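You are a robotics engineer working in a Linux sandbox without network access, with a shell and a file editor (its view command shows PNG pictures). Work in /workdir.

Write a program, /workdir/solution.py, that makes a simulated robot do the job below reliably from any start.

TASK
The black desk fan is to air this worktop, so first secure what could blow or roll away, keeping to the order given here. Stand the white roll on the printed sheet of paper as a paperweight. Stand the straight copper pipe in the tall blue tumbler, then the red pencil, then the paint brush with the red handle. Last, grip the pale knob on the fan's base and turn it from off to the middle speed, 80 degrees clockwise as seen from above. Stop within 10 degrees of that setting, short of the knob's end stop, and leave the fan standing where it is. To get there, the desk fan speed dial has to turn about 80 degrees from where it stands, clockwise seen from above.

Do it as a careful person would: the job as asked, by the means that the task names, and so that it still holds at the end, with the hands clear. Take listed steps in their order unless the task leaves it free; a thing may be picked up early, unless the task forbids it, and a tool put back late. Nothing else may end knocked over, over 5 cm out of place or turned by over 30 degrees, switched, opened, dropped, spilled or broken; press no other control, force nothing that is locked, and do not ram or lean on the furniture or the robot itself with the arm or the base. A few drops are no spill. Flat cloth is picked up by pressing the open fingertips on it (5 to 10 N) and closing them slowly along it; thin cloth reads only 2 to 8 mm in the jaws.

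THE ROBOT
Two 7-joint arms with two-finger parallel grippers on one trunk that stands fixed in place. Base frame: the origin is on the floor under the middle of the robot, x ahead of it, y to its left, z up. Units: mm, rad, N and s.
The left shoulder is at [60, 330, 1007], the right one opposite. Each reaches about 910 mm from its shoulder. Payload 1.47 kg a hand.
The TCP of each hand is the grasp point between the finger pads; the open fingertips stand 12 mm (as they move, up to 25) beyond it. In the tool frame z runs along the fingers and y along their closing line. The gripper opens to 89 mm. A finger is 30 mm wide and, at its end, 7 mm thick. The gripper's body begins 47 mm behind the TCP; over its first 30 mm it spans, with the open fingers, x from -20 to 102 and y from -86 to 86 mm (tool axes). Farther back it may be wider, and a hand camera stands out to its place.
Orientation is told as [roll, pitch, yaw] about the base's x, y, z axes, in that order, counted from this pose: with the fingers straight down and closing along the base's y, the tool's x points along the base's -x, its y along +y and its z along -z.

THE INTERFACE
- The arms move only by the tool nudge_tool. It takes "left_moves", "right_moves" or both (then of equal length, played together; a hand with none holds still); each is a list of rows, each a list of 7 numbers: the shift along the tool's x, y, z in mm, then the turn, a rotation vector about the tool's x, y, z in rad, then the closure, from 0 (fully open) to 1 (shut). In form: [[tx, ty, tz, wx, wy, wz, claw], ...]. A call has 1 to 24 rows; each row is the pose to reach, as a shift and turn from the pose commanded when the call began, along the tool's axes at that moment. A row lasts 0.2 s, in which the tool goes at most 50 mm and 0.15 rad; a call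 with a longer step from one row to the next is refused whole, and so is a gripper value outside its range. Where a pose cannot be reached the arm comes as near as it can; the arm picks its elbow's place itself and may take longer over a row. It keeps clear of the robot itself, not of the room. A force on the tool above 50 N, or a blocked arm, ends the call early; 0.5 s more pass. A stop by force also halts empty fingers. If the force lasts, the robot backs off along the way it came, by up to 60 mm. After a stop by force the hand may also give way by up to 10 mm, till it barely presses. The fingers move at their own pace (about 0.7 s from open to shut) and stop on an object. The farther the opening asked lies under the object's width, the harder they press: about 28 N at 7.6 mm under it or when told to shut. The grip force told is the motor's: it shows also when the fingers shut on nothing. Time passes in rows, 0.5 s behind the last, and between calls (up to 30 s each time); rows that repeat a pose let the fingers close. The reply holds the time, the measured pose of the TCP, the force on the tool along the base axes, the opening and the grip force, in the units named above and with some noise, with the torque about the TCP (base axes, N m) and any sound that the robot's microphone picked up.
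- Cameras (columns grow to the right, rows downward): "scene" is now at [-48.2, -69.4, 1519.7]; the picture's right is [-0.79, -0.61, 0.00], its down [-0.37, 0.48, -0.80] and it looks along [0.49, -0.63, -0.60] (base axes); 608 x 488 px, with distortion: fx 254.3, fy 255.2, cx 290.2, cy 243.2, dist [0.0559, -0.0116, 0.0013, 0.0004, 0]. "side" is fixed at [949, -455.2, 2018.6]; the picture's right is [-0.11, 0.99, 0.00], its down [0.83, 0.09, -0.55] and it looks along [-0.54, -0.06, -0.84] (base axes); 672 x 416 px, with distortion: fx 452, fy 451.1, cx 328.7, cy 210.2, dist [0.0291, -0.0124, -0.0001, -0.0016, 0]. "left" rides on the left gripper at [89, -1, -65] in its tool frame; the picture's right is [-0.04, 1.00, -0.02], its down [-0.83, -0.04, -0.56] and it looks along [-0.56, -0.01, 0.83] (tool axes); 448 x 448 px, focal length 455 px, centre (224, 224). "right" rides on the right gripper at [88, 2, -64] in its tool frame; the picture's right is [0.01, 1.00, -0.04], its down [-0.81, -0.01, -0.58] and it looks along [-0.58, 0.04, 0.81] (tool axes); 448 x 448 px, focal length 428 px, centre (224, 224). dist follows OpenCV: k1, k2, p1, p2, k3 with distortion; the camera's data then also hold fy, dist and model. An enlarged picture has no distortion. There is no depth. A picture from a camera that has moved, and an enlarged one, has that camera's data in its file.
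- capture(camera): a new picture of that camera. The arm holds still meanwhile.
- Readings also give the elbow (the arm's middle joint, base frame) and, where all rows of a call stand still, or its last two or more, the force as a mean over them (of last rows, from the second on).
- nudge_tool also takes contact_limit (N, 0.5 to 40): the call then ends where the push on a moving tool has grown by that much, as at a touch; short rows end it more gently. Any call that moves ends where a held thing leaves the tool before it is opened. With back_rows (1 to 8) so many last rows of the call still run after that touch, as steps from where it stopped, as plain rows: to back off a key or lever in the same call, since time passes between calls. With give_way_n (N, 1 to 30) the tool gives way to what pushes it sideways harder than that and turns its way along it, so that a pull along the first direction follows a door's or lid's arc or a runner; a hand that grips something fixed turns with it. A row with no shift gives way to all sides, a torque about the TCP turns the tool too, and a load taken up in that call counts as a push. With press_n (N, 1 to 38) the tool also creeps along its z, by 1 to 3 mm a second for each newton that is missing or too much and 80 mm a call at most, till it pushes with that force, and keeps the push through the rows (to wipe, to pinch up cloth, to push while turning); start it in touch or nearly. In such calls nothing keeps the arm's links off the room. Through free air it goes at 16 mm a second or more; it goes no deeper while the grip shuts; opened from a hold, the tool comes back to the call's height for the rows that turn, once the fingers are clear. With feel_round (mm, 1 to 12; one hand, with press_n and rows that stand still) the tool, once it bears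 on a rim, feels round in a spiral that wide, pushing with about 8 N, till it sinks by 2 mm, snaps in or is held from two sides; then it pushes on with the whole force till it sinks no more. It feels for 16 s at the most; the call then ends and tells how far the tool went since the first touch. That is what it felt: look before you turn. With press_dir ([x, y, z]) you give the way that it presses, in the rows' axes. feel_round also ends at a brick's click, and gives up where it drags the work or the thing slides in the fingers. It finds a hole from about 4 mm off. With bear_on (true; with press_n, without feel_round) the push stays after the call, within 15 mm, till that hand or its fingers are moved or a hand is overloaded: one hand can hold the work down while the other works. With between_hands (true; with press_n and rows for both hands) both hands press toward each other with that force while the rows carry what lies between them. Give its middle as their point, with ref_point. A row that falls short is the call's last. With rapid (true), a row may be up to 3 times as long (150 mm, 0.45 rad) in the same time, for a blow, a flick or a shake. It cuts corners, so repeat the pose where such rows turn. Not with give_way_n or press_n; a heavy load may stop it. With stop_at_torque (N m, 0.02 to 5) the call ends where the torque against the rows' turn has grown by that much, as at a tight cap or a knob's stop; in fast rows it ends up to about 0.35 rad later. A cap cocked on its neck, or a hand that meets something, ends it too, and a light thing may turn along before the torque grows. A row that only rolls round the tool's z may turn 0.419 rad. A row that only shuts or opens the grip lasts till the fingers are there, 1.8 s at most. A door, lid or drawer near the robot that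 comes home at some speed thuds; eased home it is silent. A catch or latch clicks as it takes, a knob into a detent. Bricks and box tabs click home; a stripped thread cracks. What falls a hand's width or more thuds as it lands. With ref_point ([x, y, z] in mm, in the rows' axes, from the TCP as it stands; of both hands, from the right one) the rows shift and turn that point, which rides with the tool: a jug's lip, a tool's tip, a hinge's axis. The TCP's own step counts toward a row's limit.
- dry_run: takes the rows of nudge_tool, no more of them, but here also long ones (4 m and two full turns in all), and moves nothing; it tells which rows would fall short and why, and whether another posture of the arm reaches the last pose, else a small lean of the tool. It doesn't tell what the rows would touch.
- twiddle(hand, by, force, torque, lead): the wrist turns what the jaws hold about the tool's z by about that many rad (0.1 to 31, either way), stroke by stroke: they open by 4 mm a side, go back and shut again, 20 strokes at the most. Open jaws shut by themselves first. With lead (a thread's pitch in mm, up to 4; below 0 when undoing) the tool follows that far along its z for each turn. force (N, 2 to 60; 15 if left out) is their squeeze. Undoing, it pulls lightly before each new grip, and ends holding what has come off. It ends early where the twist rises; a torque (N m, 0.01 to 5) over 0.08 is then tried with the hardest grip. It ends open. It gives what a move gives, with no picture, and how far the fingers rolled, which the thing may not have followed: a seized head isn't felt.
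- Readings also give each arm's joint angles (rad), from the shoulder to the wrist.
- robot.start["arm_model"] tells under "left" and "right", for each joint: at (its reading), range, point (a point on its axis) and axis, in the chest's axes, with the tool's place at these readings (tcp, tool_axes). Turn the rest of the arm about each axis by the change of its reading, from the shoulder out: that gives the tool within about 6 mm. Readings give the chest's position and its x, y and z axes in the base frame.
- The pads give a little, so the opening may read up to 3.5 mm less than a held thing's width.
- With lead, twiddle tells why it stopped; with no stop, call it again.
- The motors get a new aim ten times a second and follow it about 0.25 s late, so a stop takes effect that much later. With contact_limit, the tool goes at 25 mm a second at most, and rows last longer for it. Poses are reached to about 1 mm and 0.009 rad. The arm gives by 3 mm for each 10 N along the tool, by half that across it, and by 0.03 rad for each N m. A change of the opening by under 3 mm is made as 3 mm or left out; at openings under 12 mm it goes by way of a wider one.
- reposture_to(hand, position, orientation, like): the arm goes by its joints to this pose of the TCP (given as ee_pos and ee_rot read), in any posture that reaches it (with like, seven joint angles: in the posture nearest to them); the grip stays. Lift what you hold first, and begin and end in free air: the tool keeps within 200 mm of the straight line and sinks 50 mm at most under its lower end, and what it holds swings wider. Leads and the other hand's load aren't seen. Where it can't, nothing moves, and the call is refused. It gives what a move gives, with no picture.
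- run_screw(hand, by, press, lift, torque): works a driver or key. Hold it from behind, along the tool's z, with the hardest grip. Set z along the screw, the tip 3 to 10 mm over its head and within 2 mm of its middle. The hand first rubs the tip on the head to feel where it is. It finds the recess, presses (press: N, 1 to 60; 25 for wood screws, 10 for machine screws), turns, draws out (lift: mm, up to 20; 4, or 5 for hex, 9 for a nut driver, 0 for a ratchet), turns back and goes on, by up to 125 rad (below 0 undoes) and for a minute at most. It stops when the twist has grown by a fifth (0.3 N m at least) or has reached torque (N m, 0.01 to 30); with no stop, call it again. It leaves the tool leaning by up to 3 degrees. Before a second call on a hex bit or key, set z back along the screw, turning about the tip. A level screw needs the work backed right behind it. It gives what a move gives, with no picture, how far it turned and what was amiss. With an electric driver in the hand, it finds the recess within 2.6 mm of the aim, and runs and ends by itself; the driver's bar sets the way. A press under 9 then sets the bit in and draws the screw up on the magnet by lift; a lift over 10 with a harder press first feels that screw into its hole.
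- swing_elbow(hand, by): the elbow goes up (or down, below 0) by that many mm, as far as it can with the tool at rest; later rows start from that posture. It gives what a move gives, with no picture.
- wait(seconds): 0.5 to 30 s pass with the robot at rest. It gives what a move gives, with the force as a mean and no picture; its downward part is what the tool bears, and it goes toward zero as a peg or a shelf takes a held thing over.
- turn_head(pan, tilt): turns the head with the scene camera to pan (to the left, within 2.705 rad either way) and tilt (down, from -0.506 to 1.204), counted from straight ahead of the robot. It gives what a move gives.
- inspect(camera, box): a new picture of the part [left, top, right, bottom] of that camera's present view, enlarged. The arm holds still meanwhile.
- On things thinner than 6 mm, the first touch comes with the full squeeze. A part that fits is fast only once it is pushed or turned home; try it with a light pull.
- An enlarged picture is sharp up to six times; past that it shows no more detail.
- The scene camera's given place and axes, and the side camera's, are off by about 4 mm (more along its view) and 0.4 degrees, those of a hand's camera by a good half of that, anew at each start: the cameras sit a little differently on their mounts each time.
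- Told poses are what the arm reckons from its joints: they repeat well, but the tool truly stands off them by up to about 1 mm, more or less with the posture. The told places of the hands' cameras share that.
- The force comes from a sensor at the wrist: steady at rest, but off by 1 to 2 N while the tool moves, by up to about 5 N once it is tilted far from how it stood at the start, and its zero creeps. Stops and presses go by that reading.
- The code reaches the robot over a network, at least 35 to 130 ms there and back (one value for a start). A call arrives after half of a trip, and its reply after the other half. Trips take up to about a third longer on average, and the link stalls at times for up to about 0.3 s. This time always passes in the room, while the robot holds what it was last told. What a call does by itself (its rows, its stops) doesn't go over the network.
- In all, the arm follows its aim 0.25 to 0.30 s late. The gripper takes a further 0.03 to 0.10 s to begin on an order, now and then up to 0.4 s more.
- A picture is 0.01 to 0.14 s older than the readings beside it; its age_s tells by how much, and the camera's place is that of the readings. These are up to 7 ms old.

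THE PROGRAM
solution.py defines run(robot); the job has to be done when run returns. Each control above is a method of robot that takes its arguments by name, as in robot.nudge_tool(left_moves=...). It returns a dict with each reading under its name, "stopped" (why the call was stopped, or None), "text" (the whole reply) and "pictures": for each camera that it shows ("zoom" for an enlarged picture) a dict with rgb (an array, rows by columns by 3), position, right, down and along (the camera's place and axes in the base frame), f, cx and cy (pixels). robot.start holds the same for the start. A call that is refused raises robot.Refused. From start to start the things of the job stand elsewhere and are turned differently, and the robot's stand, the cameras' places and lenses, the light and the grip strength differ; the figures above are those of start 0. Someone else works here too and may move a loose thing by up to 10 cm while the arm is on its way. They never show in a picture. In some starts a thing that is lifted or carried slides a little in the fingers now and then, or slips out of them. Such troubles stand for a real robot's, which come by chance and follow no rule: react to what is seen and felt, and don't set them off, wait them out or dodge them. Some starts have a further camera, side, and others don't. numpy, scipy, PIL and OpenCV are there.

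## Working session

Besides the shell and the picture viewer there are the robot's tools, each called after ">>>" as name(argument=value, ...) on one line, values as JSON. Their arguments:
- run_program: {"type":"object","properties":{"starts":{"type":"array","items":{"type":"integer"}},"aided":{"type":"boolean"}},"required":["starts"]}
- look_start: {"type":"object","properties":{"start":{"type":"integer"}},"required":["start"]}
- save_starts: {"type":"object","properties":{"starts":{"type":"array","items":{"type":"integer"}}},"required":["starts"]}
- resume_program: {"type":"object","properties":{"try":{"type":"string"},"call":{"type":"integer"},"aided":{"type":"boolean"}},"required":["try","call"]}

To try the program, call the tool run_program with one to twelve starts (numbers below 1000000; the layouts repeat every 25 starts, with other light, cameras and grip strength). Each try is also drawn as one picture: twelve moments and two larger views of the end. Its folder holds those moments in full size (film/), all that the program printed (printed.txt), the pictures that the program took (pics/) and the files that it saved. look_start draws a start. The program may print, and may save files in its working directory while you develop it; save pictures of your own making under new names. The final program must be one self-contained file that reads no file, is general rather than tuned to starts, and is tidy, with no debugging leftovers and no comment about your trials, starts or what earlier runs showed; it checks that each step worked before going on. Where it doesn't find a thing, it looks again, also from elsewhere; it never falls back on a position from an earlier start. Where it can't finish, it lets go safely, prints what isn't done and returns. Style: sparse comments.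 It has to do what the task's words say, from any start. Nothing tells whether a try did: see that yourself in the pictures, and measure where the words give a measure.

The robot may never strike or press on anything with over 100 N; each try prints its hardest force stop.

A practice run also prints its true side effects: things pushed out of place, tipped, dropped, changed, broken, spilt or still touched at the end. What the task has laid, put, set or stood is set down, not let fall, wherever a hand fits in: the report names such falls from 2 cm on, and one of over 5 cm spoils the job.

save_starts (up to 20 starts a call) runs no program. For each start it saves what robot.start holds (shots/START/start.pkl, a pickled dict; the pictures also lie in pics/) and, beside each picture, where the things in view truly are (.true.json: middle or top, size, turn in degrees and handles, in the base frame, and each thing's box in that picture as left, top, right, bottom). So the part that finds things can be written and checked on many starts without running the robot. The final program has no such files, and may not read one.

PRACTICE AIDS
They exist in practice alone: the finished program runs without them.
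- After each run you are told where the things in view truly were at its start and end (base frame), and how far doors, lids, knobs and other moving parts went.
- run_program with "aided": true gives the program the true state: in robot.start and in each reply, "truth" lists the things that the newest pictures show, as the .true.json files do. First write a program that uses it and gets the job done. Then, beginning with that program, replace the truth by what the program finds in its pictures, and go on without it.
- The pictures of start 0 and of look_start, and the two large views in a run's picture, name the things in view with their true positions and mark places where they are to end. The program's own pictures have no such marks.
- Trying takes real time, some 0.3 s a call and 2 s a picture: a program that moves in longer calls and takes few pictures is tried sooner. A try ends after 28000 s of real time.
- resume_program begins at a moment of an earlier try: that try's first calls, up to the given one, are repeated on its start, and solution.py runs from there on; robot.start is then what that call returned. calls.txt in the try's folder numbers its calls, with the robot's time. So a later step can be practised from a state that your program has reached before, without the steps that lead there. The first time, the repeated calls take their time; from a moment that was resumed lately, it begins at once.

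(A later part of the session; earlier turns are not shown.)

View /workdir/pics/m.png

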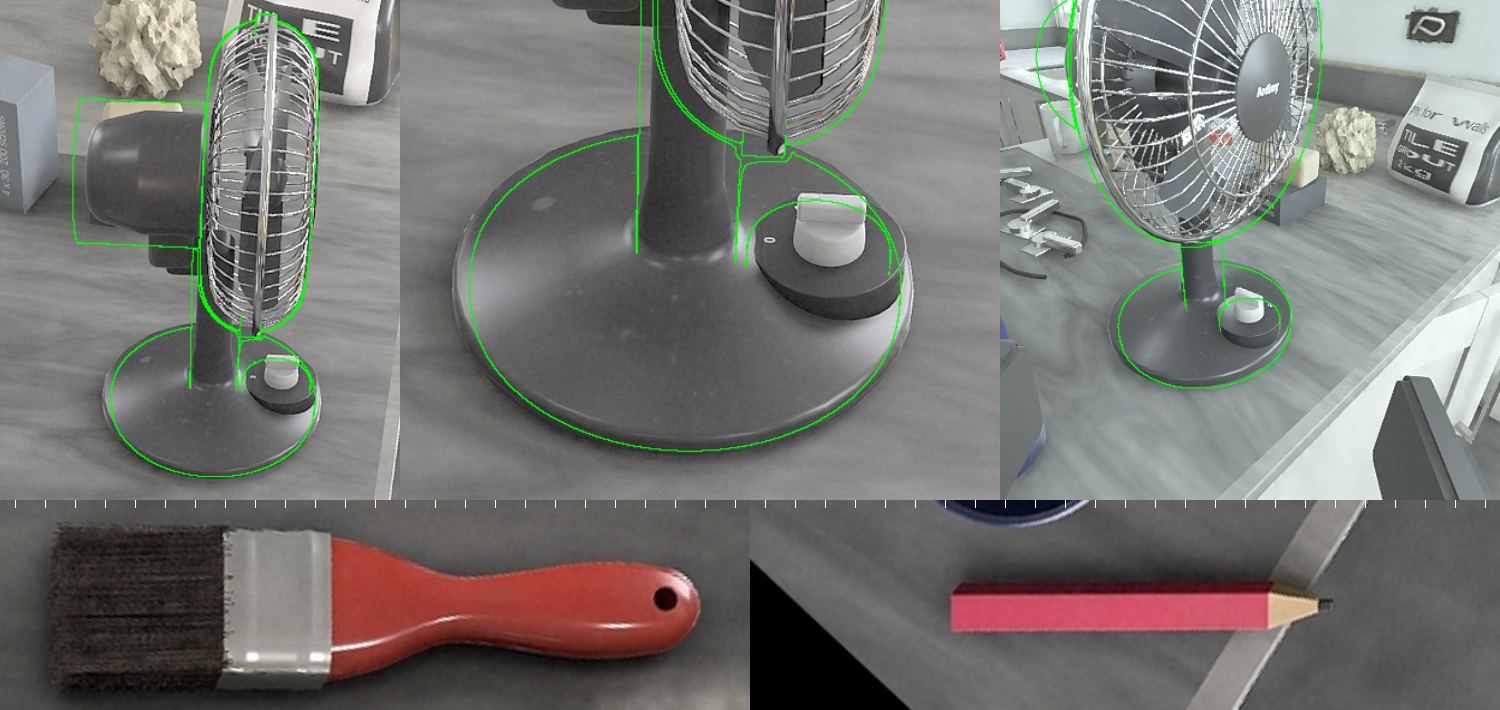

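```bash
cd /workdir && ls . src dev runs && cat dev/build.sh && cat src/a_geometry.py src/b_body.py
```

```text
.:
__pycache__
dev
pics
runs
shots
solution.py
src
start0

dev:
build.sh
common.py
fake.py
kin.py
mos.py
sol.py
summ.py
t1.py
t2.py
x_survey.py

runs:
003_start3
004_start4
005_start4
006_start4
007_start13
007_start2
007_start4
008_start0
008_start13
008_start14
008_start18
008_start21
008_start22
008_start27
008_start8

src:
a_geometry.py
b_body.py
c_world.py
d_motion.py
e_stereo.py
#!/bin/bash
cd /workdir; out=${OUT:-solution.py}; : > $out; first=1
for f in src/*.py "$@"; do [ $first = 1 ] || printf '\n\n' >> $out; first=0; cat $f >> $out; done
cp $out dev/sol.py 2>/dev/null; python3 -m py_compile $out
"""Weigh the sheet down, stand pipe, pencil and brush in the tumbler, then set the fan's knob.

Lengths are in mm, angles in rad; poses are 4 x 4 matrices in the base frame.
"""
from dataclasses import dataclass, replace
from itertools import product

import cv2
import numpy as np
from scipy import ndimage
from scipy.optimize import least_squares
from scipy.spatial.transform import Rotation

SIDES = ("left", "right")
FULL_GAP = 89.0
UP = np.array([0.0, 0.0, 1.0])
FINGERS_DOWN = np.diag([-1.0, 1.0, -1.0])
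rad = np.radians


class Trouble(Exception):
    """A step did not work out."""


# ---------------------------------------------------------------- geometry

def norm(v):
    return np.linalg.norm(v, axis=-1)


def unit(v):
    v = np.asarray(v, float)
    return v / np.maximum(norm(v), 1e-12)[..., None]


def turn(vector):
    return Rotation.from_rotvec(vector).as_matrix()


def turn_vector(matrix):
    return Rotation.from_matrix(matrix).as_rotvec()


def heading(angle):
    return np.stack([np.cos(angle), np.sin(angle), np.zeros_like(angle, float)], -1)


def bearing(v):
    return np.arctan2(v[..., 1], v[..., 0])


def wrapped(angle, period=2 * np.pi):
    return (angle + period / 2) % period - period / 2


def pose_of(position, axes=np.eye(3)):
    pose = np.eye(4)
    pose[:3, :3], pose[:3, 3] = axes, position
    return pose


def apply(pose, points):
    return np.asarray(points, float) @ pose[:3, :3].T + pose[:3, 3]


def shifted(pose, by):
    return pose_of(by) @ pose


def turned_about(pose, point, vector):
    axes = turn(vector)
    return pose_of(point - axes @ point, axes) @ pose


def between(a, b, steps):
    """The poses that follow a on the straight way to b."""
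    twist = turn_vector(b[:3, :3] @ a[:3, :3].T)
    return [pose_of(a[:3, 3] + (b[:3, 3] - a[:3, 3]) * k, turn(twist * k) @ a[:3, :3])
            for k in np.arange(1, steps + 1) / steps]


def tool_axes(azimuth, tilt, camera_up=False):
    """The fingers lean by tilt from straight down toward azimuth and close on a level line."""
    axes = turn(UP * azimuth) @ turn([0, -tilt, 0]) @ FINGERS_DOWN
    return axes @ np.diag([-1.0, -1.0, 1.0]) if camera_up else axes


def knuckle_angle(gap):
    return np.arcsin((gap / 2 - 9) / 55)


def tip_length(gap):
    """How far the fingertips stand beyond the TCP."""
    return 55 * np.cos(knuckle_angle(gap)) - 30


def box_distance(*outside):
    """Signed distance to a box, from how far a point lies outside it along each axis."""
    return np.sqrt(sum(np.maximum(d, 0) ** 2 for d in outside)) + np.minimum(np.maximum.reduce(outside), 0)
# ---------------------------------------------------------------- the robot's body

# Balls (link, x, y, z, radius) round the upright right arm, from its shoulder; the left is its mirror image.
ARM_BALLS = np.array([
    [0, 0, 0, -160, 58], [0, 0, 0, -80, 56], [0, 0, 0, 0, 62],
    [1, 0, 80, 0, 58], [1, 0, 82, 60, 56], [1, 0, 75, 115, 56], [1, 0, 0, 110, 56], [1, 0, 0, 170, 52],
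    [2, 10, 0, 225, 52], [2, 52, 25, 293, 54], [2, 52, -25, 293, 52],
    [3, 52, -75, 293, 52], [3, 15, -80, 338, 48], [3, -25, -70, 385, 52], [3, -25, 0, 385, 52], [3, -25, 0, 440, 48],
    [4, -25, 0, 490, 48], [4, -25, -45, 540, 42], [4, -25, -68, 590, 40], [4, -25, -62, 635, 45],
    [5, -25, 20, 635, 49], [5, -25, -20, 635, 45], [5, -65, 0, 630, 48], [5, -101, 0, 628, 48], [5, -101, 0, 675, 44],
], float)
TRUNK_BALLS = np.array([[-105, 0, z, 50] for z in range(800, 1450, 70)] + [[-105, 0, 1540, 135]], float)
FINGER_BALLS = 16


def hand_balls(gap, camera):
    """Balls (x, y, z, radius) round the hand in the tool frame; those of the fingers come last."""
    half, tip, angle = gap / 2, tip_length(gap), knuckle_angle(gap) + 0.455
    middle = [[0, 0, -170, 44], [-40, 0, -114, 22], [-40, 0, -97, 22], [60, 0, -112, 14],
              [*apply(camera, [0, 0, -16]), 21]]
    paired = [[0, 45, -168, 14], [0, 12, -140, 40], [0, 22, -105, 36], [0, 28, -72, 29],
              [0, 35 + 47 * np.sin(angle), -91 + 47 * np.cos(angle), 12],
              [0, half + 26, tip - 63, 12], [0, half + 11, tip - 48, 11],
              [0, half + 7, tip - 32, 9], [0, half + 7, tip - 18, 9]]
    paired += [[x, half + 3.5, tip - back, 4] for x in (-12, 12) for back in (4, 20, 37)]
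    return np.array(middle + [[x, s * y, z, r] for x, y, z, r in paired for s in (-1, 1)])


def ball_gaps(a, a_radii, b, b_radii):
    """For each posture, the least gap between two sets of balls."""
    squares = (a ** 2).sum(-1)[..., None] + (b ** 2).sum(-1)[..., None, :] - 2 * a @ np.swapaxes(b, -1, -2)
    return (np.sqrt(np.maximum(squares, 0)) - a_radii[:, None] - b_radii).min((-1, -2))


class Chain:
    """The kinematics of one arm, for many postures at once."""

    def __init__(self, start, side):
        model = start["arm_model"][side]
        chest = pose_of(start["chest position"], np.array(start["chest axes"]).T)
        self.low, self.high = np.array(model["range"]).T
        self.points = apply(chest, model["point"])
        self.axes = unit(np.array(model["axis"]) @ chest[:3, :3].T)
        upright = self.links(-np.array([model["at"]]))[0]
        self.tool = upright[6] @ chest @ pose_of(model["tcp"], turn(turn_vector(np.array(model["tool_axes"]).T)))
        self.points = np.array([apply(link, p) for link, p in zip(upright, self.points)])
        self.axes = np.array([link[:3, :3] @ a for link, a in zip(upright, self.axes)])
        self.shoulder = self.points[1]
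        self.sense = np.sign(self.axes[0, 2])

    def links(self, q):
        links = np.zeros((len(q), 7, 4, 4))
        axes = turn((q[:, :, None] * self.axes).reshape(-1, 3)).reshape(-1, 7, 3, 3)
        links[..., :3, :3], links[..., 3, 3] = axes, 1
        links[..., :3, 3] = self.points - (axes @ self.points[:, :, None])[..., 0]
        for j in range(1, 7):
            links[:, j] = links[:, j - 1] @ links[:, j]
        return links

    def pose(self, q):
        poses = self.links(np.atleast_2d(q))[:, 6] @ self.tool
        return poses[0] if np.ndim(q) == 1 else poses

    def balls(self, q, on_tool):
        links = self.links(q)
        upright = np.r_[ARM_BALLS[:, 1:4] * [1, self.sense, 1] + self.shoulder, apply(self.tool, on_tool[:, :3])]
        owner = np.r_[ARM_BALLS[:, 0], np.full(len(on_tool), 6)]
        parts = [upright[owner == j] @ links[:, j, :3, :3].transpose(0, 2, 1) + links[:, j, None, :3, 3]
                 for j in range(7)]
        return np.concatenate(parts, 1), np.r_[ARM_BALLS[:, 4], on_tool[:, 3]]

    def step(self, q, goals):
        links = self.links(q)
        tool = links[:, 6] @ self.tool
        axes = (links[..., :3, :3] @ self.axes[:, :, None])[..., 0]
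        points = (links[..., :3, :3] @ self.points[:, :, None])[..., 0] + links[..., :3, 3]
        rates = np.concatenate([np.cross(axes, tool[:, None, :3, 3] - points) / 300, axes], 2)
        miss = np.c_[(goals[:, :3, 3] - tool[:, :3, 3]) / 300,
                     turn_vector(goals[:, :3, :3] @ tool[:, :3, :3].transpose(0, 2, 1))]
        change = (rates @ np.linalg.solve(rates.transpose(0, 2, 1) @ rates + 4e-4 * np.eye(6), miss[..., None]))[..., 0]
        change /= np.maximum(1, np.abs(change).max(1, keepdims=True) / 0.5)
        return np.clip(q + change, self.low + 0.04, self.high - 0.04), norm(miss) * 300

    def solve(self, q, goals, rounds=30):
        """Postures near q that reach the goals, and which of them do."""
        q, miss = np.array(q, float), np.full(len(q), np.inf)
        goals = np.broadcast_to(goals, (len(q), 4, 4))
        for _ in range(rounds):
            todo = miss > 0.3
            if not todo.any():
                break
            q[todo], miss[todo] = self.step(q[todo], goals[todo])
        return q, miss < 1.0

    def guesses(self, goals, rng):
        """Random elbow-up postures that face the goals."""
        wrist = goals[:, :3, 3] - 240 * goals[:, :3, 2] - self.shoulder
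        q = rng.uniform([-0.5, 0, -0.9, 0.9, -2.8, -0.8, -2.8], [0.5, 1.1, 0.9, 1.9, 2.8, 1.6, 2.8], (len(goals), 7))
        cramped = norm(wrist[:, :2]) < 250
        q[cramped, :4] = rng.uniform([-2.5, -1.2, -2.5, 1.8], [2.5, 1.6, 2.5, 2.9], (cramped.sum(), 4))
        q[:, 0] = wrapped(q[:, 0] + self.sense * bearing(wrist))
        return q

    def strain(self, q):
        """A cost for nearing a joint's limit or full stretch."""
        spare = np.minimum(q - self.low, self.high - q)
        return (np.maximum(0, 1 - spare / 0.35) ** 2).sum(-1) * 2 + np.maximum(0, 1 - (q[..., 3] - 0.5) / 0.35) ** 2
```

```bash
cd /workdir && cat src/c_world.py src/d_motion.py src/e_stereo.py
```

```text
# ---------------------------------------------------------------- what is known of the worktop

ROUND = ("roll", "tumbler")
RODS = ("pipe", "pencil", "brush")
TUMBLER_WALL = 3.5


@dataclass
class Thing:
    """Its frame lies on the worktop under its middle, x along its length. The fan's lies under the knob."""
    name: str
    pose: np.ndarray
    size: np.ndarray

    @property
    def foot(self):
        return self.pose[:3, 3]

    @property
    def middle(self):
        return apply(self.pose, [0, 0, self.size[2] / 2])

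    @property
    def yaw(self):
        return bearing(self.pose[:3, 0])

    def at(self, foot, yaw):
        return replace(self, pose=pose_of(foot, turn(UP * yaw)))

    def corners(self):
        if self.name in ROUND + ("knob",):
            ring = heading(np.linspace(0, 2 * np.pi, 40, endpoint=False)) / 2
        else:
            ring = np.array([[-1, -1, 0], [1, -1, 0], [1, 1, 0], [-1, 1, 0]]) / 2
        return apply(self.pose, np.r_[ring, ring + UP] * self.size)

    def balls(self):
        length, width, height = self.size
        if self.name in ROUND:
            centres = [[x * width / 5, y * width / 5, z * height] for x, y, z in product((-1, 1), (-1, 1), (0.25, 0.5, 0.8))]
            radii = np.full(len(centres), height / 4)
        else:
            radii = np.linspace(width / 2, height * 0.7, 8)
            centres = [[x, 0, height / 2] for x in np.linspace(radii[0] / 2 - length / 2, length / 2 - 6, 8)]
        return np.c_[apply(self.pose, centres), radii]

    def distance(self, points):
        x, y, z = np.moveaxis((points - self.foot) @ self.pose[:3, :3], -1, 0)
        length, width, height = self.size
        if self.name == "fan":
            return fan_distance(x / height, y / height, z / height) * height
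        if self.name == "tumbler":
            return box_distance(np.abs(np.hypot(x, y) - (width - TUMBLER_WALL) / 2) - TUMBLER_WALL / 2, z - height)
        if self.name == "roll":
            return box_distance(np.hypot(x, y) - width / 2, z - height)
        return box_distance(np.abs(x) - length / 2, np.abs(y) - width / 2, z - height)


def fan_distance(x, y, z):
    """Distance to base, column, motor and guard in units of the fan's height; the fan faces along x."""
    off_axis = np.hypot(y, z - 0.665)
    return np.minimum.reduce([
        box_distance(np.hypot(x + 0.15, y) - 0.245, z - 0.04),
        box_distance(np.hypot(x, y) - 0.08, z - 0.088),
        box_distance(np.hypot(x + 0.15, y) - 0.055, z - 0.6),
        box_distance(off_axis - 0.15, np.abs(x + 0.3) - 0.15),
        box_distance(off_axis - 0.335, np.abs(x + 0.07) - 0.02),
        box_distance(off_axis - 0.215, np.abs(x + 0.07)) - 0.11])


class World:
    def __init__(self):
        self.level = None
        self.things = {}
        self.clutter = None

    def distance(self, points, skip=()):
        distances = [thing.distance(points) for name, thing in self.things.items() if name not in (*skip, "sheet")]
        return np.minimum.reduce(distances + [self.clutter.distance(points)])
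# ---------------------------------------------------------------- moving an arm

PARKED = np.array([0, -0.35, 0, 0.6, 0, 1.2, 0])
JOINT_WEIGHTS = np.array([1, 1, 0.7, 0.7, 0.4, 0.4, 0.2])
TRAVEL_ROOM = 25.0
UNSEEN_TOP = 1440.0


class Picture:
    def __init__(self, data):
        self.rgb, self.f = np.asarray(data["rgb"], np.uint8), data["f"]
        self.eye = np.asarray(data["position"], float)
        self.axes = turn(turn_vector(np.c_[data["right"], data["down"], data["along"]]))
        self.lens = np.array([[self.f, 0, data["cx"] - 0.5], [0, self.f, data["cy"] - 0.5], [0, 0, 1]])
        self.shape = self.rgb.shape[:2]
        self.hidden = np.zeros(self.shape, np.uint8)

    def depth(self, points):
        return (points - self.eye) @ self.axes[:, 2]

    def project(self, points):
        seen = (points - self.eye) @ self.axes @ self.lens.T
        return seen[..., :2] / np.maximum(seen[..., 2:], 1)

    def shows(self, points, border=0):
        pixels = self.project(points)
        inside = (pixels >= border) & (pixels < np.array(self.shape[::-1]) - 1 - border)
        return inside.all(-1) & (self.depth(points) > 20)

    def rays(self, pixels):
        return np.c_[pixels, np.ones(len(pixels))] @ np.linalg.inv(self.lens).T @ self.axes.T

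    def on_level(self, pixels, level):
        rays = self.rays(pixels)
        return self.eye + rays * (level - self.eye[2]) / np.minimum(rays[:, 2:], -1e-3)

    def cover(self, points):
        """The mask of the points' convex hull."""
        hull = cv2.convexHull(np.round(self.project(points) * 8).astype(np.int32))
        return cv2.fillConvexPoly(np.zeros(self.shape, np.uint8), hull, 1, shift=3)

    def hide(self, centres, radii):
        shell = unit([d for d in product((-1, 0, 1), repeat=3) if any(d)])
        for centre, radius in zip(centres, radii):
            if self.depth(centre) > radius + 25:
                self.hidden |= self.cover(centre + shell * radius * 1.15)


class Body:
    def __init__(self, robot, world):
        self.robot, self.world, self.readings = robot, world, dict(robot.start)
        self.rng = np.random.default_rng(0)
        self.arms = [Arm(self, side) for side in SIDES]

    def call(self, control, **arguments):
        try:
            reply = getattr(self.robot, control)(**arguments)
        except self.robot.Refused as refusal:
            raise Trouble(f"{control} was refused: {refusal}") from None
        self.readings.update(reply)
        return reply


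class Arm:
    def __init__(self, body, side):
        self.body, self.world, self.rng, self.side = body, body.world, body.rng, side
        self.chain = Chain(body.readings, side)
        picture = Picture(body.readings["pictures"][side])
        self.camera = np.linalg.inv(self.pose) @ pose_of(picture.eye, picture.axes)
        self.camera_fix = np.zeros(3)
        self.closure = 0.0
        self.load = None

    def reading(self, name):
        return np.array(self.body.readings[f"{self.side}_{name}"], float)

    @property
    def q(self):
        return self.reading("joint angles")

    @property
    def gap(self):
        return float(self.reading("finger_gap"))

    @property
    def pose(self):
        axes = Rotation.from_euler("xyz", self.reading("ee_rot")).as_matrix() @ FINGERS_DOWN
        return pose_of(self.reading("ee_pos"), axes)

    @property
    def other(self):
        return next(arm for arm in self.body.arms if arm is not self)

    def balls(self, q=None):
        centres, radii = self.chain.balls(np.atleast_2d(self.q if q is None else q), hand_balls(self.gap, self.camera))
        return centres[0], radii

    def room(self, q, gap, load=None, skip=(), other_q=PARKED):
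        """For each posture, the least clearance beyond the safety margins. The load's pose is in the tool frame."""
        hand = hand_balls(gap, self.camera)
        centres, radii = self.chain.balls(q, hand if load is None else np.r_[hand, load.balls()])
        links, bare = len(ARM_BALLS), len(ARM_BALLS) + len(hand)
        margins = np.zeros(len(radii))
        margins[:links], margins[links:bare - FINGER_BALLS] = 14, 4
        if self.world.level is None:
            x, y, _ = self.chain.shoulder
            off_trunk = np.hypot(centres[..., 0] - x, np.maximum(np.abs(centres[..., 1]) - abs(y), 0))
            outer = (np.maximum(centres[..., 2] - UNSEEN_TOP, 270 - off_trunk) - radii - margins).min(1)
        else:
            over = (centres[..., 2] - self.world.level - radii - margins)[:, 3:bare].min(1) + 2
            outer = np.minimum((self.world.distance(centres, skip) - radii - margins)[:, 3:].min(1), over * 10)

        def gaps(a, b):
            return ball_gaps(centres[:, a], radii[a], centres[:, b], radii[b])

        own = np.minimum(gaps(slice(18, None), slice(0, 8)), gaps(slice(links, None), slice(8, 17)))
        rest, rest_radii = self.other.balls(other_q)
        rest = ball_gaps(centres, radii, np.r_[rest, TRUNK_BALLS[:, :3]], np.r_[rest_radii, TRUNK_BALLS[:, 3]])
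        return np.minimum.reduce([outer, 5 * (own - 5), rest - 15])

    def postures(self, goals, gap, load=None, skip=(), tries=10):
        """Clear postures for a list of tool poses: the index of the pose, the posture and its clearance."""
        goals = np.reshape(goals, (-1, 4, 4))
        wrists = goals[:, :3, 3] - 247 * goals[:, :3, 2]
        index = np.repeat(np.flatnonzero(norm(wrists - self.chain.shoulder) < 722), tries)
        if not len(index):
            return index, np.zeros((0, 7)), np.zeros(0)
        guesses = self.chain.guesses(goals[index], self.rng)
        guesses[::tries] = self.q
        q, reached = self.chain.solve(guesses, goals[index])
        room = np.full(len(q), -1.0)
        if reached.any():
            room[reached] = self.room(q[reached], gap, load, skip)
        return index[room >= 0], q[room >= 0], room[room >= 0]

    def route(self, goal):
        """Postures that lead to the goal on clear straight ways of the joints."""
        start = self.q

        def room(q):
            free = self.room(q, self.gap, self.load, other_q=None)
            if self.world.level is None:
                return free
            low = np.array([[0, 0, 10, 30.0]]) if self.load is None else self.load.balls()
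            centres, radii = self.chain.balls(q, np.r_[hand_balls(self.gap, self.camera), low])
            return np.minimum(free, (centres[..., 2] - radii)[:, 3:].min(1) - self.world.level)

        def length(a, b):
            return norm((a - b) * JOINT_WEIGHTS)

        ends = room(np.array([start, goal])) - 1.5

        def clear(a, b):
            q = np.linspace(a, b, int(np.abs(a - b).max() / 0.035) + 2)
            wanted = np.minimum(ends[0] + 15 * length(q, start), ends[1] + 15 * length(q, goal))
            return (room(q) >= np.minimum(wanted, TRAVEL_ROOM)).all()

        if clear(start, goal):
            return [goal]
        for spread in (0.15, 0.3, 0.6, 1.0):
            shares = self.rng.dirichlet([1, 1, 2 * spread], 300)
            vias = shares @ [start, goal, PARKED] + self.rng.normal(0, spread, (300, 7))
            vias = np.clip(vias, self.chain.low + 0.15, self.chain.high - 0.15)
            vias = vias[(room(vias) > TRAVEL_ROOM) & (vias[:, 3] > 0.55)]
            firsts, lasts = [], []
            for via in vias[np.argsort(length(vias, start) + length(vias, goal))][:90]:
                leaves, arrives = clear(start, via), clear(via, goal)
                if leaves and arrives:
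                    return [via, goal]
                firsts += [via] * int(leaves)
                lasts += [via] * int(arrives)
            for first, last in sorted(product(firsts[:12], lasts[:12]), key=lambda pair: length(*pair)):
                if clear(first, last):
                    return [first, last, goal]
        raise Trouble("no clear way for the arm")

    def swing(self, goal):
        """Go straight by the joints, in legs that keep the tool near its chord."""
        poses = self.chain.pose(np.linspace(self.q, goal, 13))
        way = poses[:, :3, 3]
        if norm(way - np.linspace(way[0], way[-1], 13)).max() > 130 or way[:, 2].min() < way[[0, -1], 2].min() - 30:
            self.swing((self.q + goal) / 2)
            return self.swing(goal)
        orientation = Rotation.from_matrix(poses[-1, :3, :3] @ FINGERS_DOWN).as_euler("xyz")
        reply = self.body.call("reposture_to", hand=self.side, position=way[-1].tolist(),
                               orientation=orientation.tolist(), like=goal.tolist())
        if reply["stopped"]:
            raise Trouble(f"the arm was stopped: {reply['stopped']}")

    def travel(self, goal):
        for q in self.route(goal):
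            self.swing(q)

    def park(self):
        if norm(self.pose[:3, 3] - self.chain.pose(PARKED)[:3, 3]) > 20:
            self.travel(PARKED)

    def go(self, goal):
        self.other.park()
        self.travel(goal)

    def rise(self):
        """Draw the arm up over its shoulder before anything has been seen."""
        raised = PARKED.copy()
        raised[0], raised[6] = self.chain.sense * bearing(self.pose[:3, 3] - self.chain.shoulder), 0.8 * self.q[6]
        self.swing(raised)
        self.swing(PARKED)

    def follow(self, poses, **options):
        """Pass through the poses, one row each; tells why the arm stopped early."""
        for first in range(0, len(poses), 24):
            steps = np.linalg.inv(self.pose) @ np.array(poses[first:first + 24])
            rows = [[*map(float, step[:3, 3]), *map(float, turn_vector(step[:3, :3])), self.closure] for step in steps]
            stopped = self.body.call("nudge_tool", **{f"{self.side}_moves": rows}, **options)["stopped"]
            if stopped:
                return stopped
        return None

    def line(self, goal, pace=25.0, **options):
        here = self.pose
        angle = norm(turn_vector(goal[:3, :3] @ here[:3, :3].T))
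        steps = int(max(norm(goal[:3, 3] - here[:3, 3]) / pace, angle / 0.1)) + 1
        return self.follow(between(here, goal, steps), **options)

    def move(self, goal, pace=25.0, **options):
        stopped = self.line(goal, pace, **options)
        if stopped:
            raise Trouble(f"the hand was stopped: {stopped}")

    def jaws(self, gap):
        self.closure = float(np.clip(1 - gap / FULL_GAP, 0, 1))
        self.body.call("nudge_tool", **{f"{self.side}_moves": [[0, 0, 0, 0, 0, 0, self.closure]] * 3})

    def picture(self, box=None):
        if box is None:
            data = self.body.call("capture", camera=self.side)["pictures"][self.side]
        else:
            data = self.body.call("inspect", camera=self.side, box=box)["pictures"]["zoom"]
        picture = Picture(data)
        picture.eye = picture.eye + self.pose[:3, :3] @ self.camera_fix
        for arm in self.body.arms:
            picture.hide(*arm.balls())
        picture.hide(TRUNK_BALLS[:, :3], TRUNK_BALLS[:, 3])
        for sign in (-1, 1):
            finger = product((-18, 18), sign * (self.gap / 2 + np.array([-1.5, 9])), tip_length(self.gap) + np.array([2.5, -40]))
            picture.hidden |= picture.cover(apply(self.pose, list(finger)))
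        return picture

    def aim(self, eye, target, roll=0.0):
        """The tool pose that puts the hand's camera at eye, looking at target."""
        along = unit(target - eye)
        right = unit(np.cross(along, UP))
        return pose_of(eye, np.c_[right, np.cross(along, right), along] @ turn(UP * roll)) @ np.linalg.inv(self.camera)

    def effort(self, q, room):
        return self.chain.strain(q) + 1.5 * (1 - np.minimum(room, 30) / 30) ** 2 + 0.25 * norm((q - self.q) * JOINT_WEIGHTS)
# ---------------------------------------------------------------- depth from pairs of pictures

def pixel_grid(picture):
    return np.indices(picture.shape)[::-1].reshape(2, -1).T


def stereo_depth(a, b, nearest=190.0):
    """The depth of each pixel of a, or nan."""
    x = unit(b.eye - a.eye)
    y = unit(np.cross(a.axes[:, 2], x))
    axes, f = np.c_[x, y, np.cross(x, y)], a.f
    span = int(f * norm(b.eye - a.eye) / nearest) // 16 * 16 + 16
    rays = a.rays(pixel_grid(a)) @ axes
    flat = f * rays[:, :2] / rays[:, 2:]
    centre = [span, 0] - flat.min(0)
    lens = np.array([[f, 0, centre[0]], [0, f, centre[1]], [0, 0, 1]])
    size = tuple(int(v) + 2 for v in flat.max(0) + centre)
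    pair = [cv2.warpPerspective(cv2.GaussianBlur(p.rgb, (0, 0), 0.7), lens @ axes.T @ p.axes @ np.linalg.inv(p.lens), size)
            for p in (a, b)]
    matcher = cv2.StereoSGBM_create(0, span, 5, P1=300, P2=2400, disp12MaxDiff=1, preFilterCap=63, uniquenessRatio=8,
                                    speckleWindowSize=40, speckleRange=1, mode=cv2.STEREO_SGBM_MODE_HH)
    columns, rows = np.round(flat + centre).astype(int).T
    disparity = matcher.compute(*pair)[rows, columns] / 16
    return f * norm(b.eye - a.eye) / np.where(disparity > 1, disparity, np.nan) / rays[:, 2]


def cloud_of(pictures):
    """The points on which both other pictures agree with the middle one."""
    before, middle, after = pictures
    first, second = stereo_depth(middle, before), stereo_depth(middle, after)
    good = (np.abs(first - second) < 0.025 * first) & (middle.hidden.ravel() == 0)
    return (middle.eye + middle.rays(pixel_grid(middle)) * (first + second)[:, None] / 2)[good], good
```

```bash
cd /workdir && cat dev/x_survey.py dev/common.py dev/fake.py dev/mos.py dev/summ.py; nproc; free -g
```

```text
import pickle
def survey_views(body, azimuth):
    target = TRUNK_BALLS[0, :3] * [1, 1, 0] + 880 * heading(azimuth) + 1060 * UP
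    arm = min(body.arms, key=lambda arm: norm(target - arm.chain.shoulder))
    away = (target - arm.chain.shoulder) * [1, 1, 0]
    out, across = unit(away), np.cross(UP, unit(away))
    for reach in np.clip(norm(away) - 430, 210, 320) + np.arange(0, 200, 40):
        eye = arm.chain.shoulder + reach * out + 655 * UP
        goals = [arm.aim(eye + shift, target) for shift in (35 * across, 55 * out + 15 * UP, -35 * across)]
        index, q, room = arm.postures(goals, FULL_GAP, tries=80)
        if len(set(index)) == len(goals):
            break
    else:
        print('none'); return []
    pictures = []
    for k in range(len(goals)):
        arm.go(q[np.argmin(arm.effort(q, room) + norm(q - arm.q) + 99 * (index != k))])
        pictures.append(arm.picture())
        LOG.append((arm.side,{k:v for k,v in body.readings.items() if k!='pictures'},body.readings['pictures'][arm.side],pictures[-1].hidden))
    return pictures
LOG=[]
def run(robot):
    body=Body(robot,World())
    for arm in body.arms: arm.rise()
    pan=robot.start['head pan, tilt'][0]
    for a in (30,10,-10,-30): survey_views(body,pan+rad(a))
    pickle.dump((robot.start,LOG),open('log.pkl','wb'))
import sys,pickle,json,glob,os,time; sys.path.insert(0,'/workdir/dev')
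import numpy as np
np.set_printoptions(precision=2,suppress=True,linewidth=170)
def shot(s):
    d=pickle.load(open(f'/workdir/shots/{s}/start.pkl','rb')); T={}
    for f in glob.glob(f'/workdir/shots/{s}/pics/*.true.json'):
        for t in json.load(open(f))['things']: T[t['name']]=t
    return d,T
SHOTS=sorted(int(s) for s in os.listdir('/workdir/shots'))
NAMES={'roll':'masking film roll','sheet':'delivery note','pipe':'copper pipe offcut','tumbler':'tall tumbler','pencil':'carpenters pencil','brush':'paint brush','knob':'desk fan speed dial'}
def survey_log(path):
    import sol
    st,L=pickle.load(open(path,'rb'))[:2]; P=[]; T={t['name']:t for t in st.get('truth',[])}
    for side,rd,data,hid in L:
        p=sol.Picture(data); p.hidden=hid; p.side=side; p.rd=rd; P.append(p)
        T.update({t['name']:t for t in rd.get('truth',[])})
    return st,P,T
def true_things(T):
    import sol
    z=T['tall tumbler']['foot_top_z'][0] if 'tall tumbler' in T else T['paint brush']['foot_top_z'][0]; out={}
    for k,n in NAMES.items():
        if n not in T: continue
        t=T[n]; c=np.array([*t['centre'][:2],z])
        if k=='sheet':
            C=np.array(t['own_corners']); e=C[2]-C[1]; size=[sol.norm(e),sol.norm(C[1]-C[0]),0.5]; yaw=sol.bearing(e)
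        elif k=='knob':
            s=(t['centre'][2]-z)/47; c[2]=t['pivot'][2]; size=[29*s,29*s,22*s]; yaw=0
        else: size=t['size']; yaw=np.radians(t['yaw'])+(np.pi if k=='brush' else 0)
        out[k]=sol.Thing(k,sol.pose_of(c,sol.turn(sol.UP*yaw)),np.array(size,float))
    return z,out
from common import *
import sol
from sol import *
class Fake:
    class Refused(Exception): pass
    def __init__(s,d):
        s.start=d; s.C={k:Chain(d,k) for k in SIDES}; s.q={k:np.array(d[k+'_joint angles']) for k in SIDES}; s.gap={k:88.7 for k in SIDES}; s.n=0; s.way=[]
        s.cam={k:np.linalg.inv(s.C[k].pose(s.q[k]))@pose_of(d['pictures'][k]['position'],np.c_[d['pictures'][k]['right'],d['pictures'][k]['down'],d['pictures'][k]['along']]) for k in SIDES}
    def state(s):
        r={'stopped':None}; s.n+=1
        for k in SIDES:
            T=s.C[k].pose(s.q[k]); r[k+'_ee_pos']=T[:3,3]; r[k+'_ee_rot']=Rotation.from_matrix(T[:3,:3]@FINGERS_DOWN).as_euler('xyz'); r[k+'_joint angles']=s.q[k]; r[k+'_finger_gap']=s.gap[k]
        return r
    def reposture_to(s,hand,position,orientation,like): s.way.append((hand,s.q[hand],np.array(like))); s.q[hand]=np.array(like); return s.state()
    def capture(s,camera):
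        T=s.C[camera].pose(s.q[camera])@s.cam[camera]
        return {'stopped':None,'pictures':{camera:dict(s.start['pictures'][camera],position=T[:3,3],right=T[:3,0],down=T[:3,1],along=T[:3,2])}}
import sys
from PIL import Image, ImageDraw
out=sys.argv[1]; cols=int(sys.argv[2]); cell=int(sys.argv[3]); fs=sys.argv[4:]
ims=[Image.open(f).convert('RGB') for f in fs]
ims=[im.resize((round(im.width*cell/max(im.size)),round(im.height*cell/max(im.size))),Image.LANCZOS) for im in ims]
h=max(i.height for i in ims); w=max(i.width for i in ims)
W=Image.new('RGB',(cols*w,((len(ims)+cols-1)//cols)*h))
for i,im in enumerate(ims):
    ImageDraw.Draw(im).text((3,3),'/'.join(fs[i].split('/')[-3:]).replace('pics/',''),fill=(255,255,0))
    W.paste(im,((i%cols)*w,(i//cols)*h))
W.save(out)
import pickle,json,glob,os,numpy as np
ss=sorted(int(s) for s in os.listdir('shots'))
for s in ss:
    d=pickle.load(open(f'shots/{s}/start.pkl','rb'))
    T={}
    for f in glob.glob(f'shots/{s}/pics/*.true.json'):
        for t in json.load(open(f))['things']: T[t['name']]=t
    print(s,list(d['pictures']),d['right_ee_pos'],d['right_ee_rot'],d['left_ee_pos'],d['head pan, tilt'],d['chest position'])
    for n,t in T.items(): print('    ',n,t['centre'],t.get('size',''),t.get('yaw',''),t.get('tilt',''),t.get('foot_top_z',''),t.get('now',''),t.get('shut_open',''))
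2
               total        used        free      shared  buff/cache   available
Mem:               3           0           3           0           0           3
Swap:              0           0           0
```

View /workdir/start0/pics/000_scene.png

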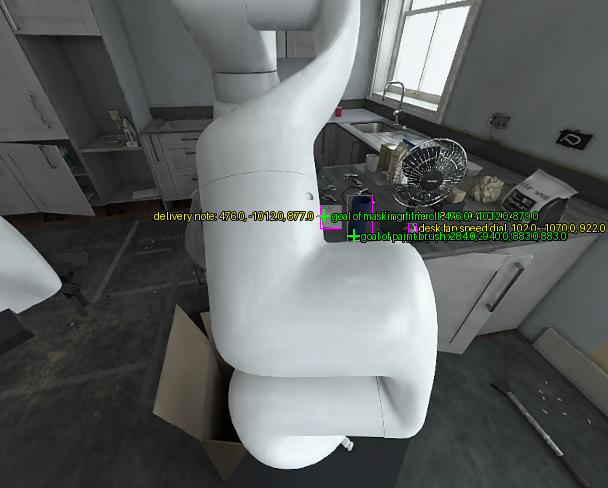

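```bash
cd /workdir && ls runs/008_start0 runs/008_start0/pics && python3 dev/mos.py pics/m.png 4 448 $(for s in 0 18 14; do ls runs/008_start$s/pics/*.png | grep -v 000_ | awk 'NR%3==2'; done) && python3 -c "
import json
d=json.load(open('shots/0/pics/000_scene.true.json'))
for t in d['things']: print(t)
print([k for k in d])
"
```

```text
runs/008_start0:
calls.txt
film
film.png
log.pkl
pics
printed.txt
solution.py

runs/008_start0/pics:
000_left.json
000_left.png
000_right.json
000_right.png
000_scene.json
000_scene.png
000_side.json
000_side.png
008_right.json
008_right.png
010_right.json
010_right.png
012_right.json
012_right.png
015_right.json
015_right.png
017_right.json
017_right.png
019_right.json
019_right.png
021_right.json
021_right.png
024_right.json
024_right.png
026_right.json
026_right.png
028_right.json
028_right.png
030_right.json
030_right.png
033_right.json
033_right.png
{'name': 'masking film roll', 'centre': [611.0, -704.0, 925.0], 'size': [72.0, 72.0, 97.0], 'yaw': 55.0, 'tilt': 0, 'foot_top_z': [876.0, 973.0]}
{'name': 'delivery note', 'centre': [476.0, -1012.0, 877.0], 'corners': [[464.0, -1137.0, 877.0], [590.0, -1065.0, 876.0], [488.0, -888.0, 876.0], [363.0, -959.0, 876.0]], 'top_z': 877.0, 'own_corners': [[488.0, -888.0, 876.0], [363.0, -959.0, 876.0], [464.0, -1137.0, 877.0], [590.0, -1065.0, 876.0]], 'lies_open': 1.0, 'box': [320, 205, 341, 228]}
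{'name': 'copper pipe offcut', 'centre': [508.0, -554.0, 883.0], 'size': [117.0, 12.0, 14.0], 'yaw': 60.0, 'tilt': 0, 'foot_top_z': [876.0, 890.0]}
{'name': 'tall tumbler', 'centre': [284.0, -940.0, 964.0], 'size': [72.0, 70.0, 176.0], 'yaw': -14.0, 'tilt': 0, 'foot_top_z': [876.0, 1052.0], 'box': [347, 195, 372, 241]}
{'name': 'carpenters pencil', 'centre': [385.0, -666.0, 880.0], 'size': [123.0, 13.0, 7.0], 'yaw': 172.0, 'tilt': 0, 'foot_top_z': [876.0, 883.0]}
{'name': 'paint brush', 'centre': [629.0, -831.0, 884.0], 'size': [215.0, 50.0, 16.0], 'yaw': -39.0, 'tilt': 0, 'foot_top_z': [876.0, 893.0], 'handles': [[581.0, -791.0, 884.0]]}
{'name': 'desk fan speed dial', 'centre': [102.0, -1070.0, 922.0], 'handles': [[102.0, -1070.0, 921.0]], 'moves': 'turns', 'axis': [0.0, 0.0, -1.0], 'pivot': [102.0, -1070.0, 911.0], 'now': 0.0, 'shut_open': [0.0, 120.0], 'box': [408, 223, 416, 233]}
['time_s', 'things']
```

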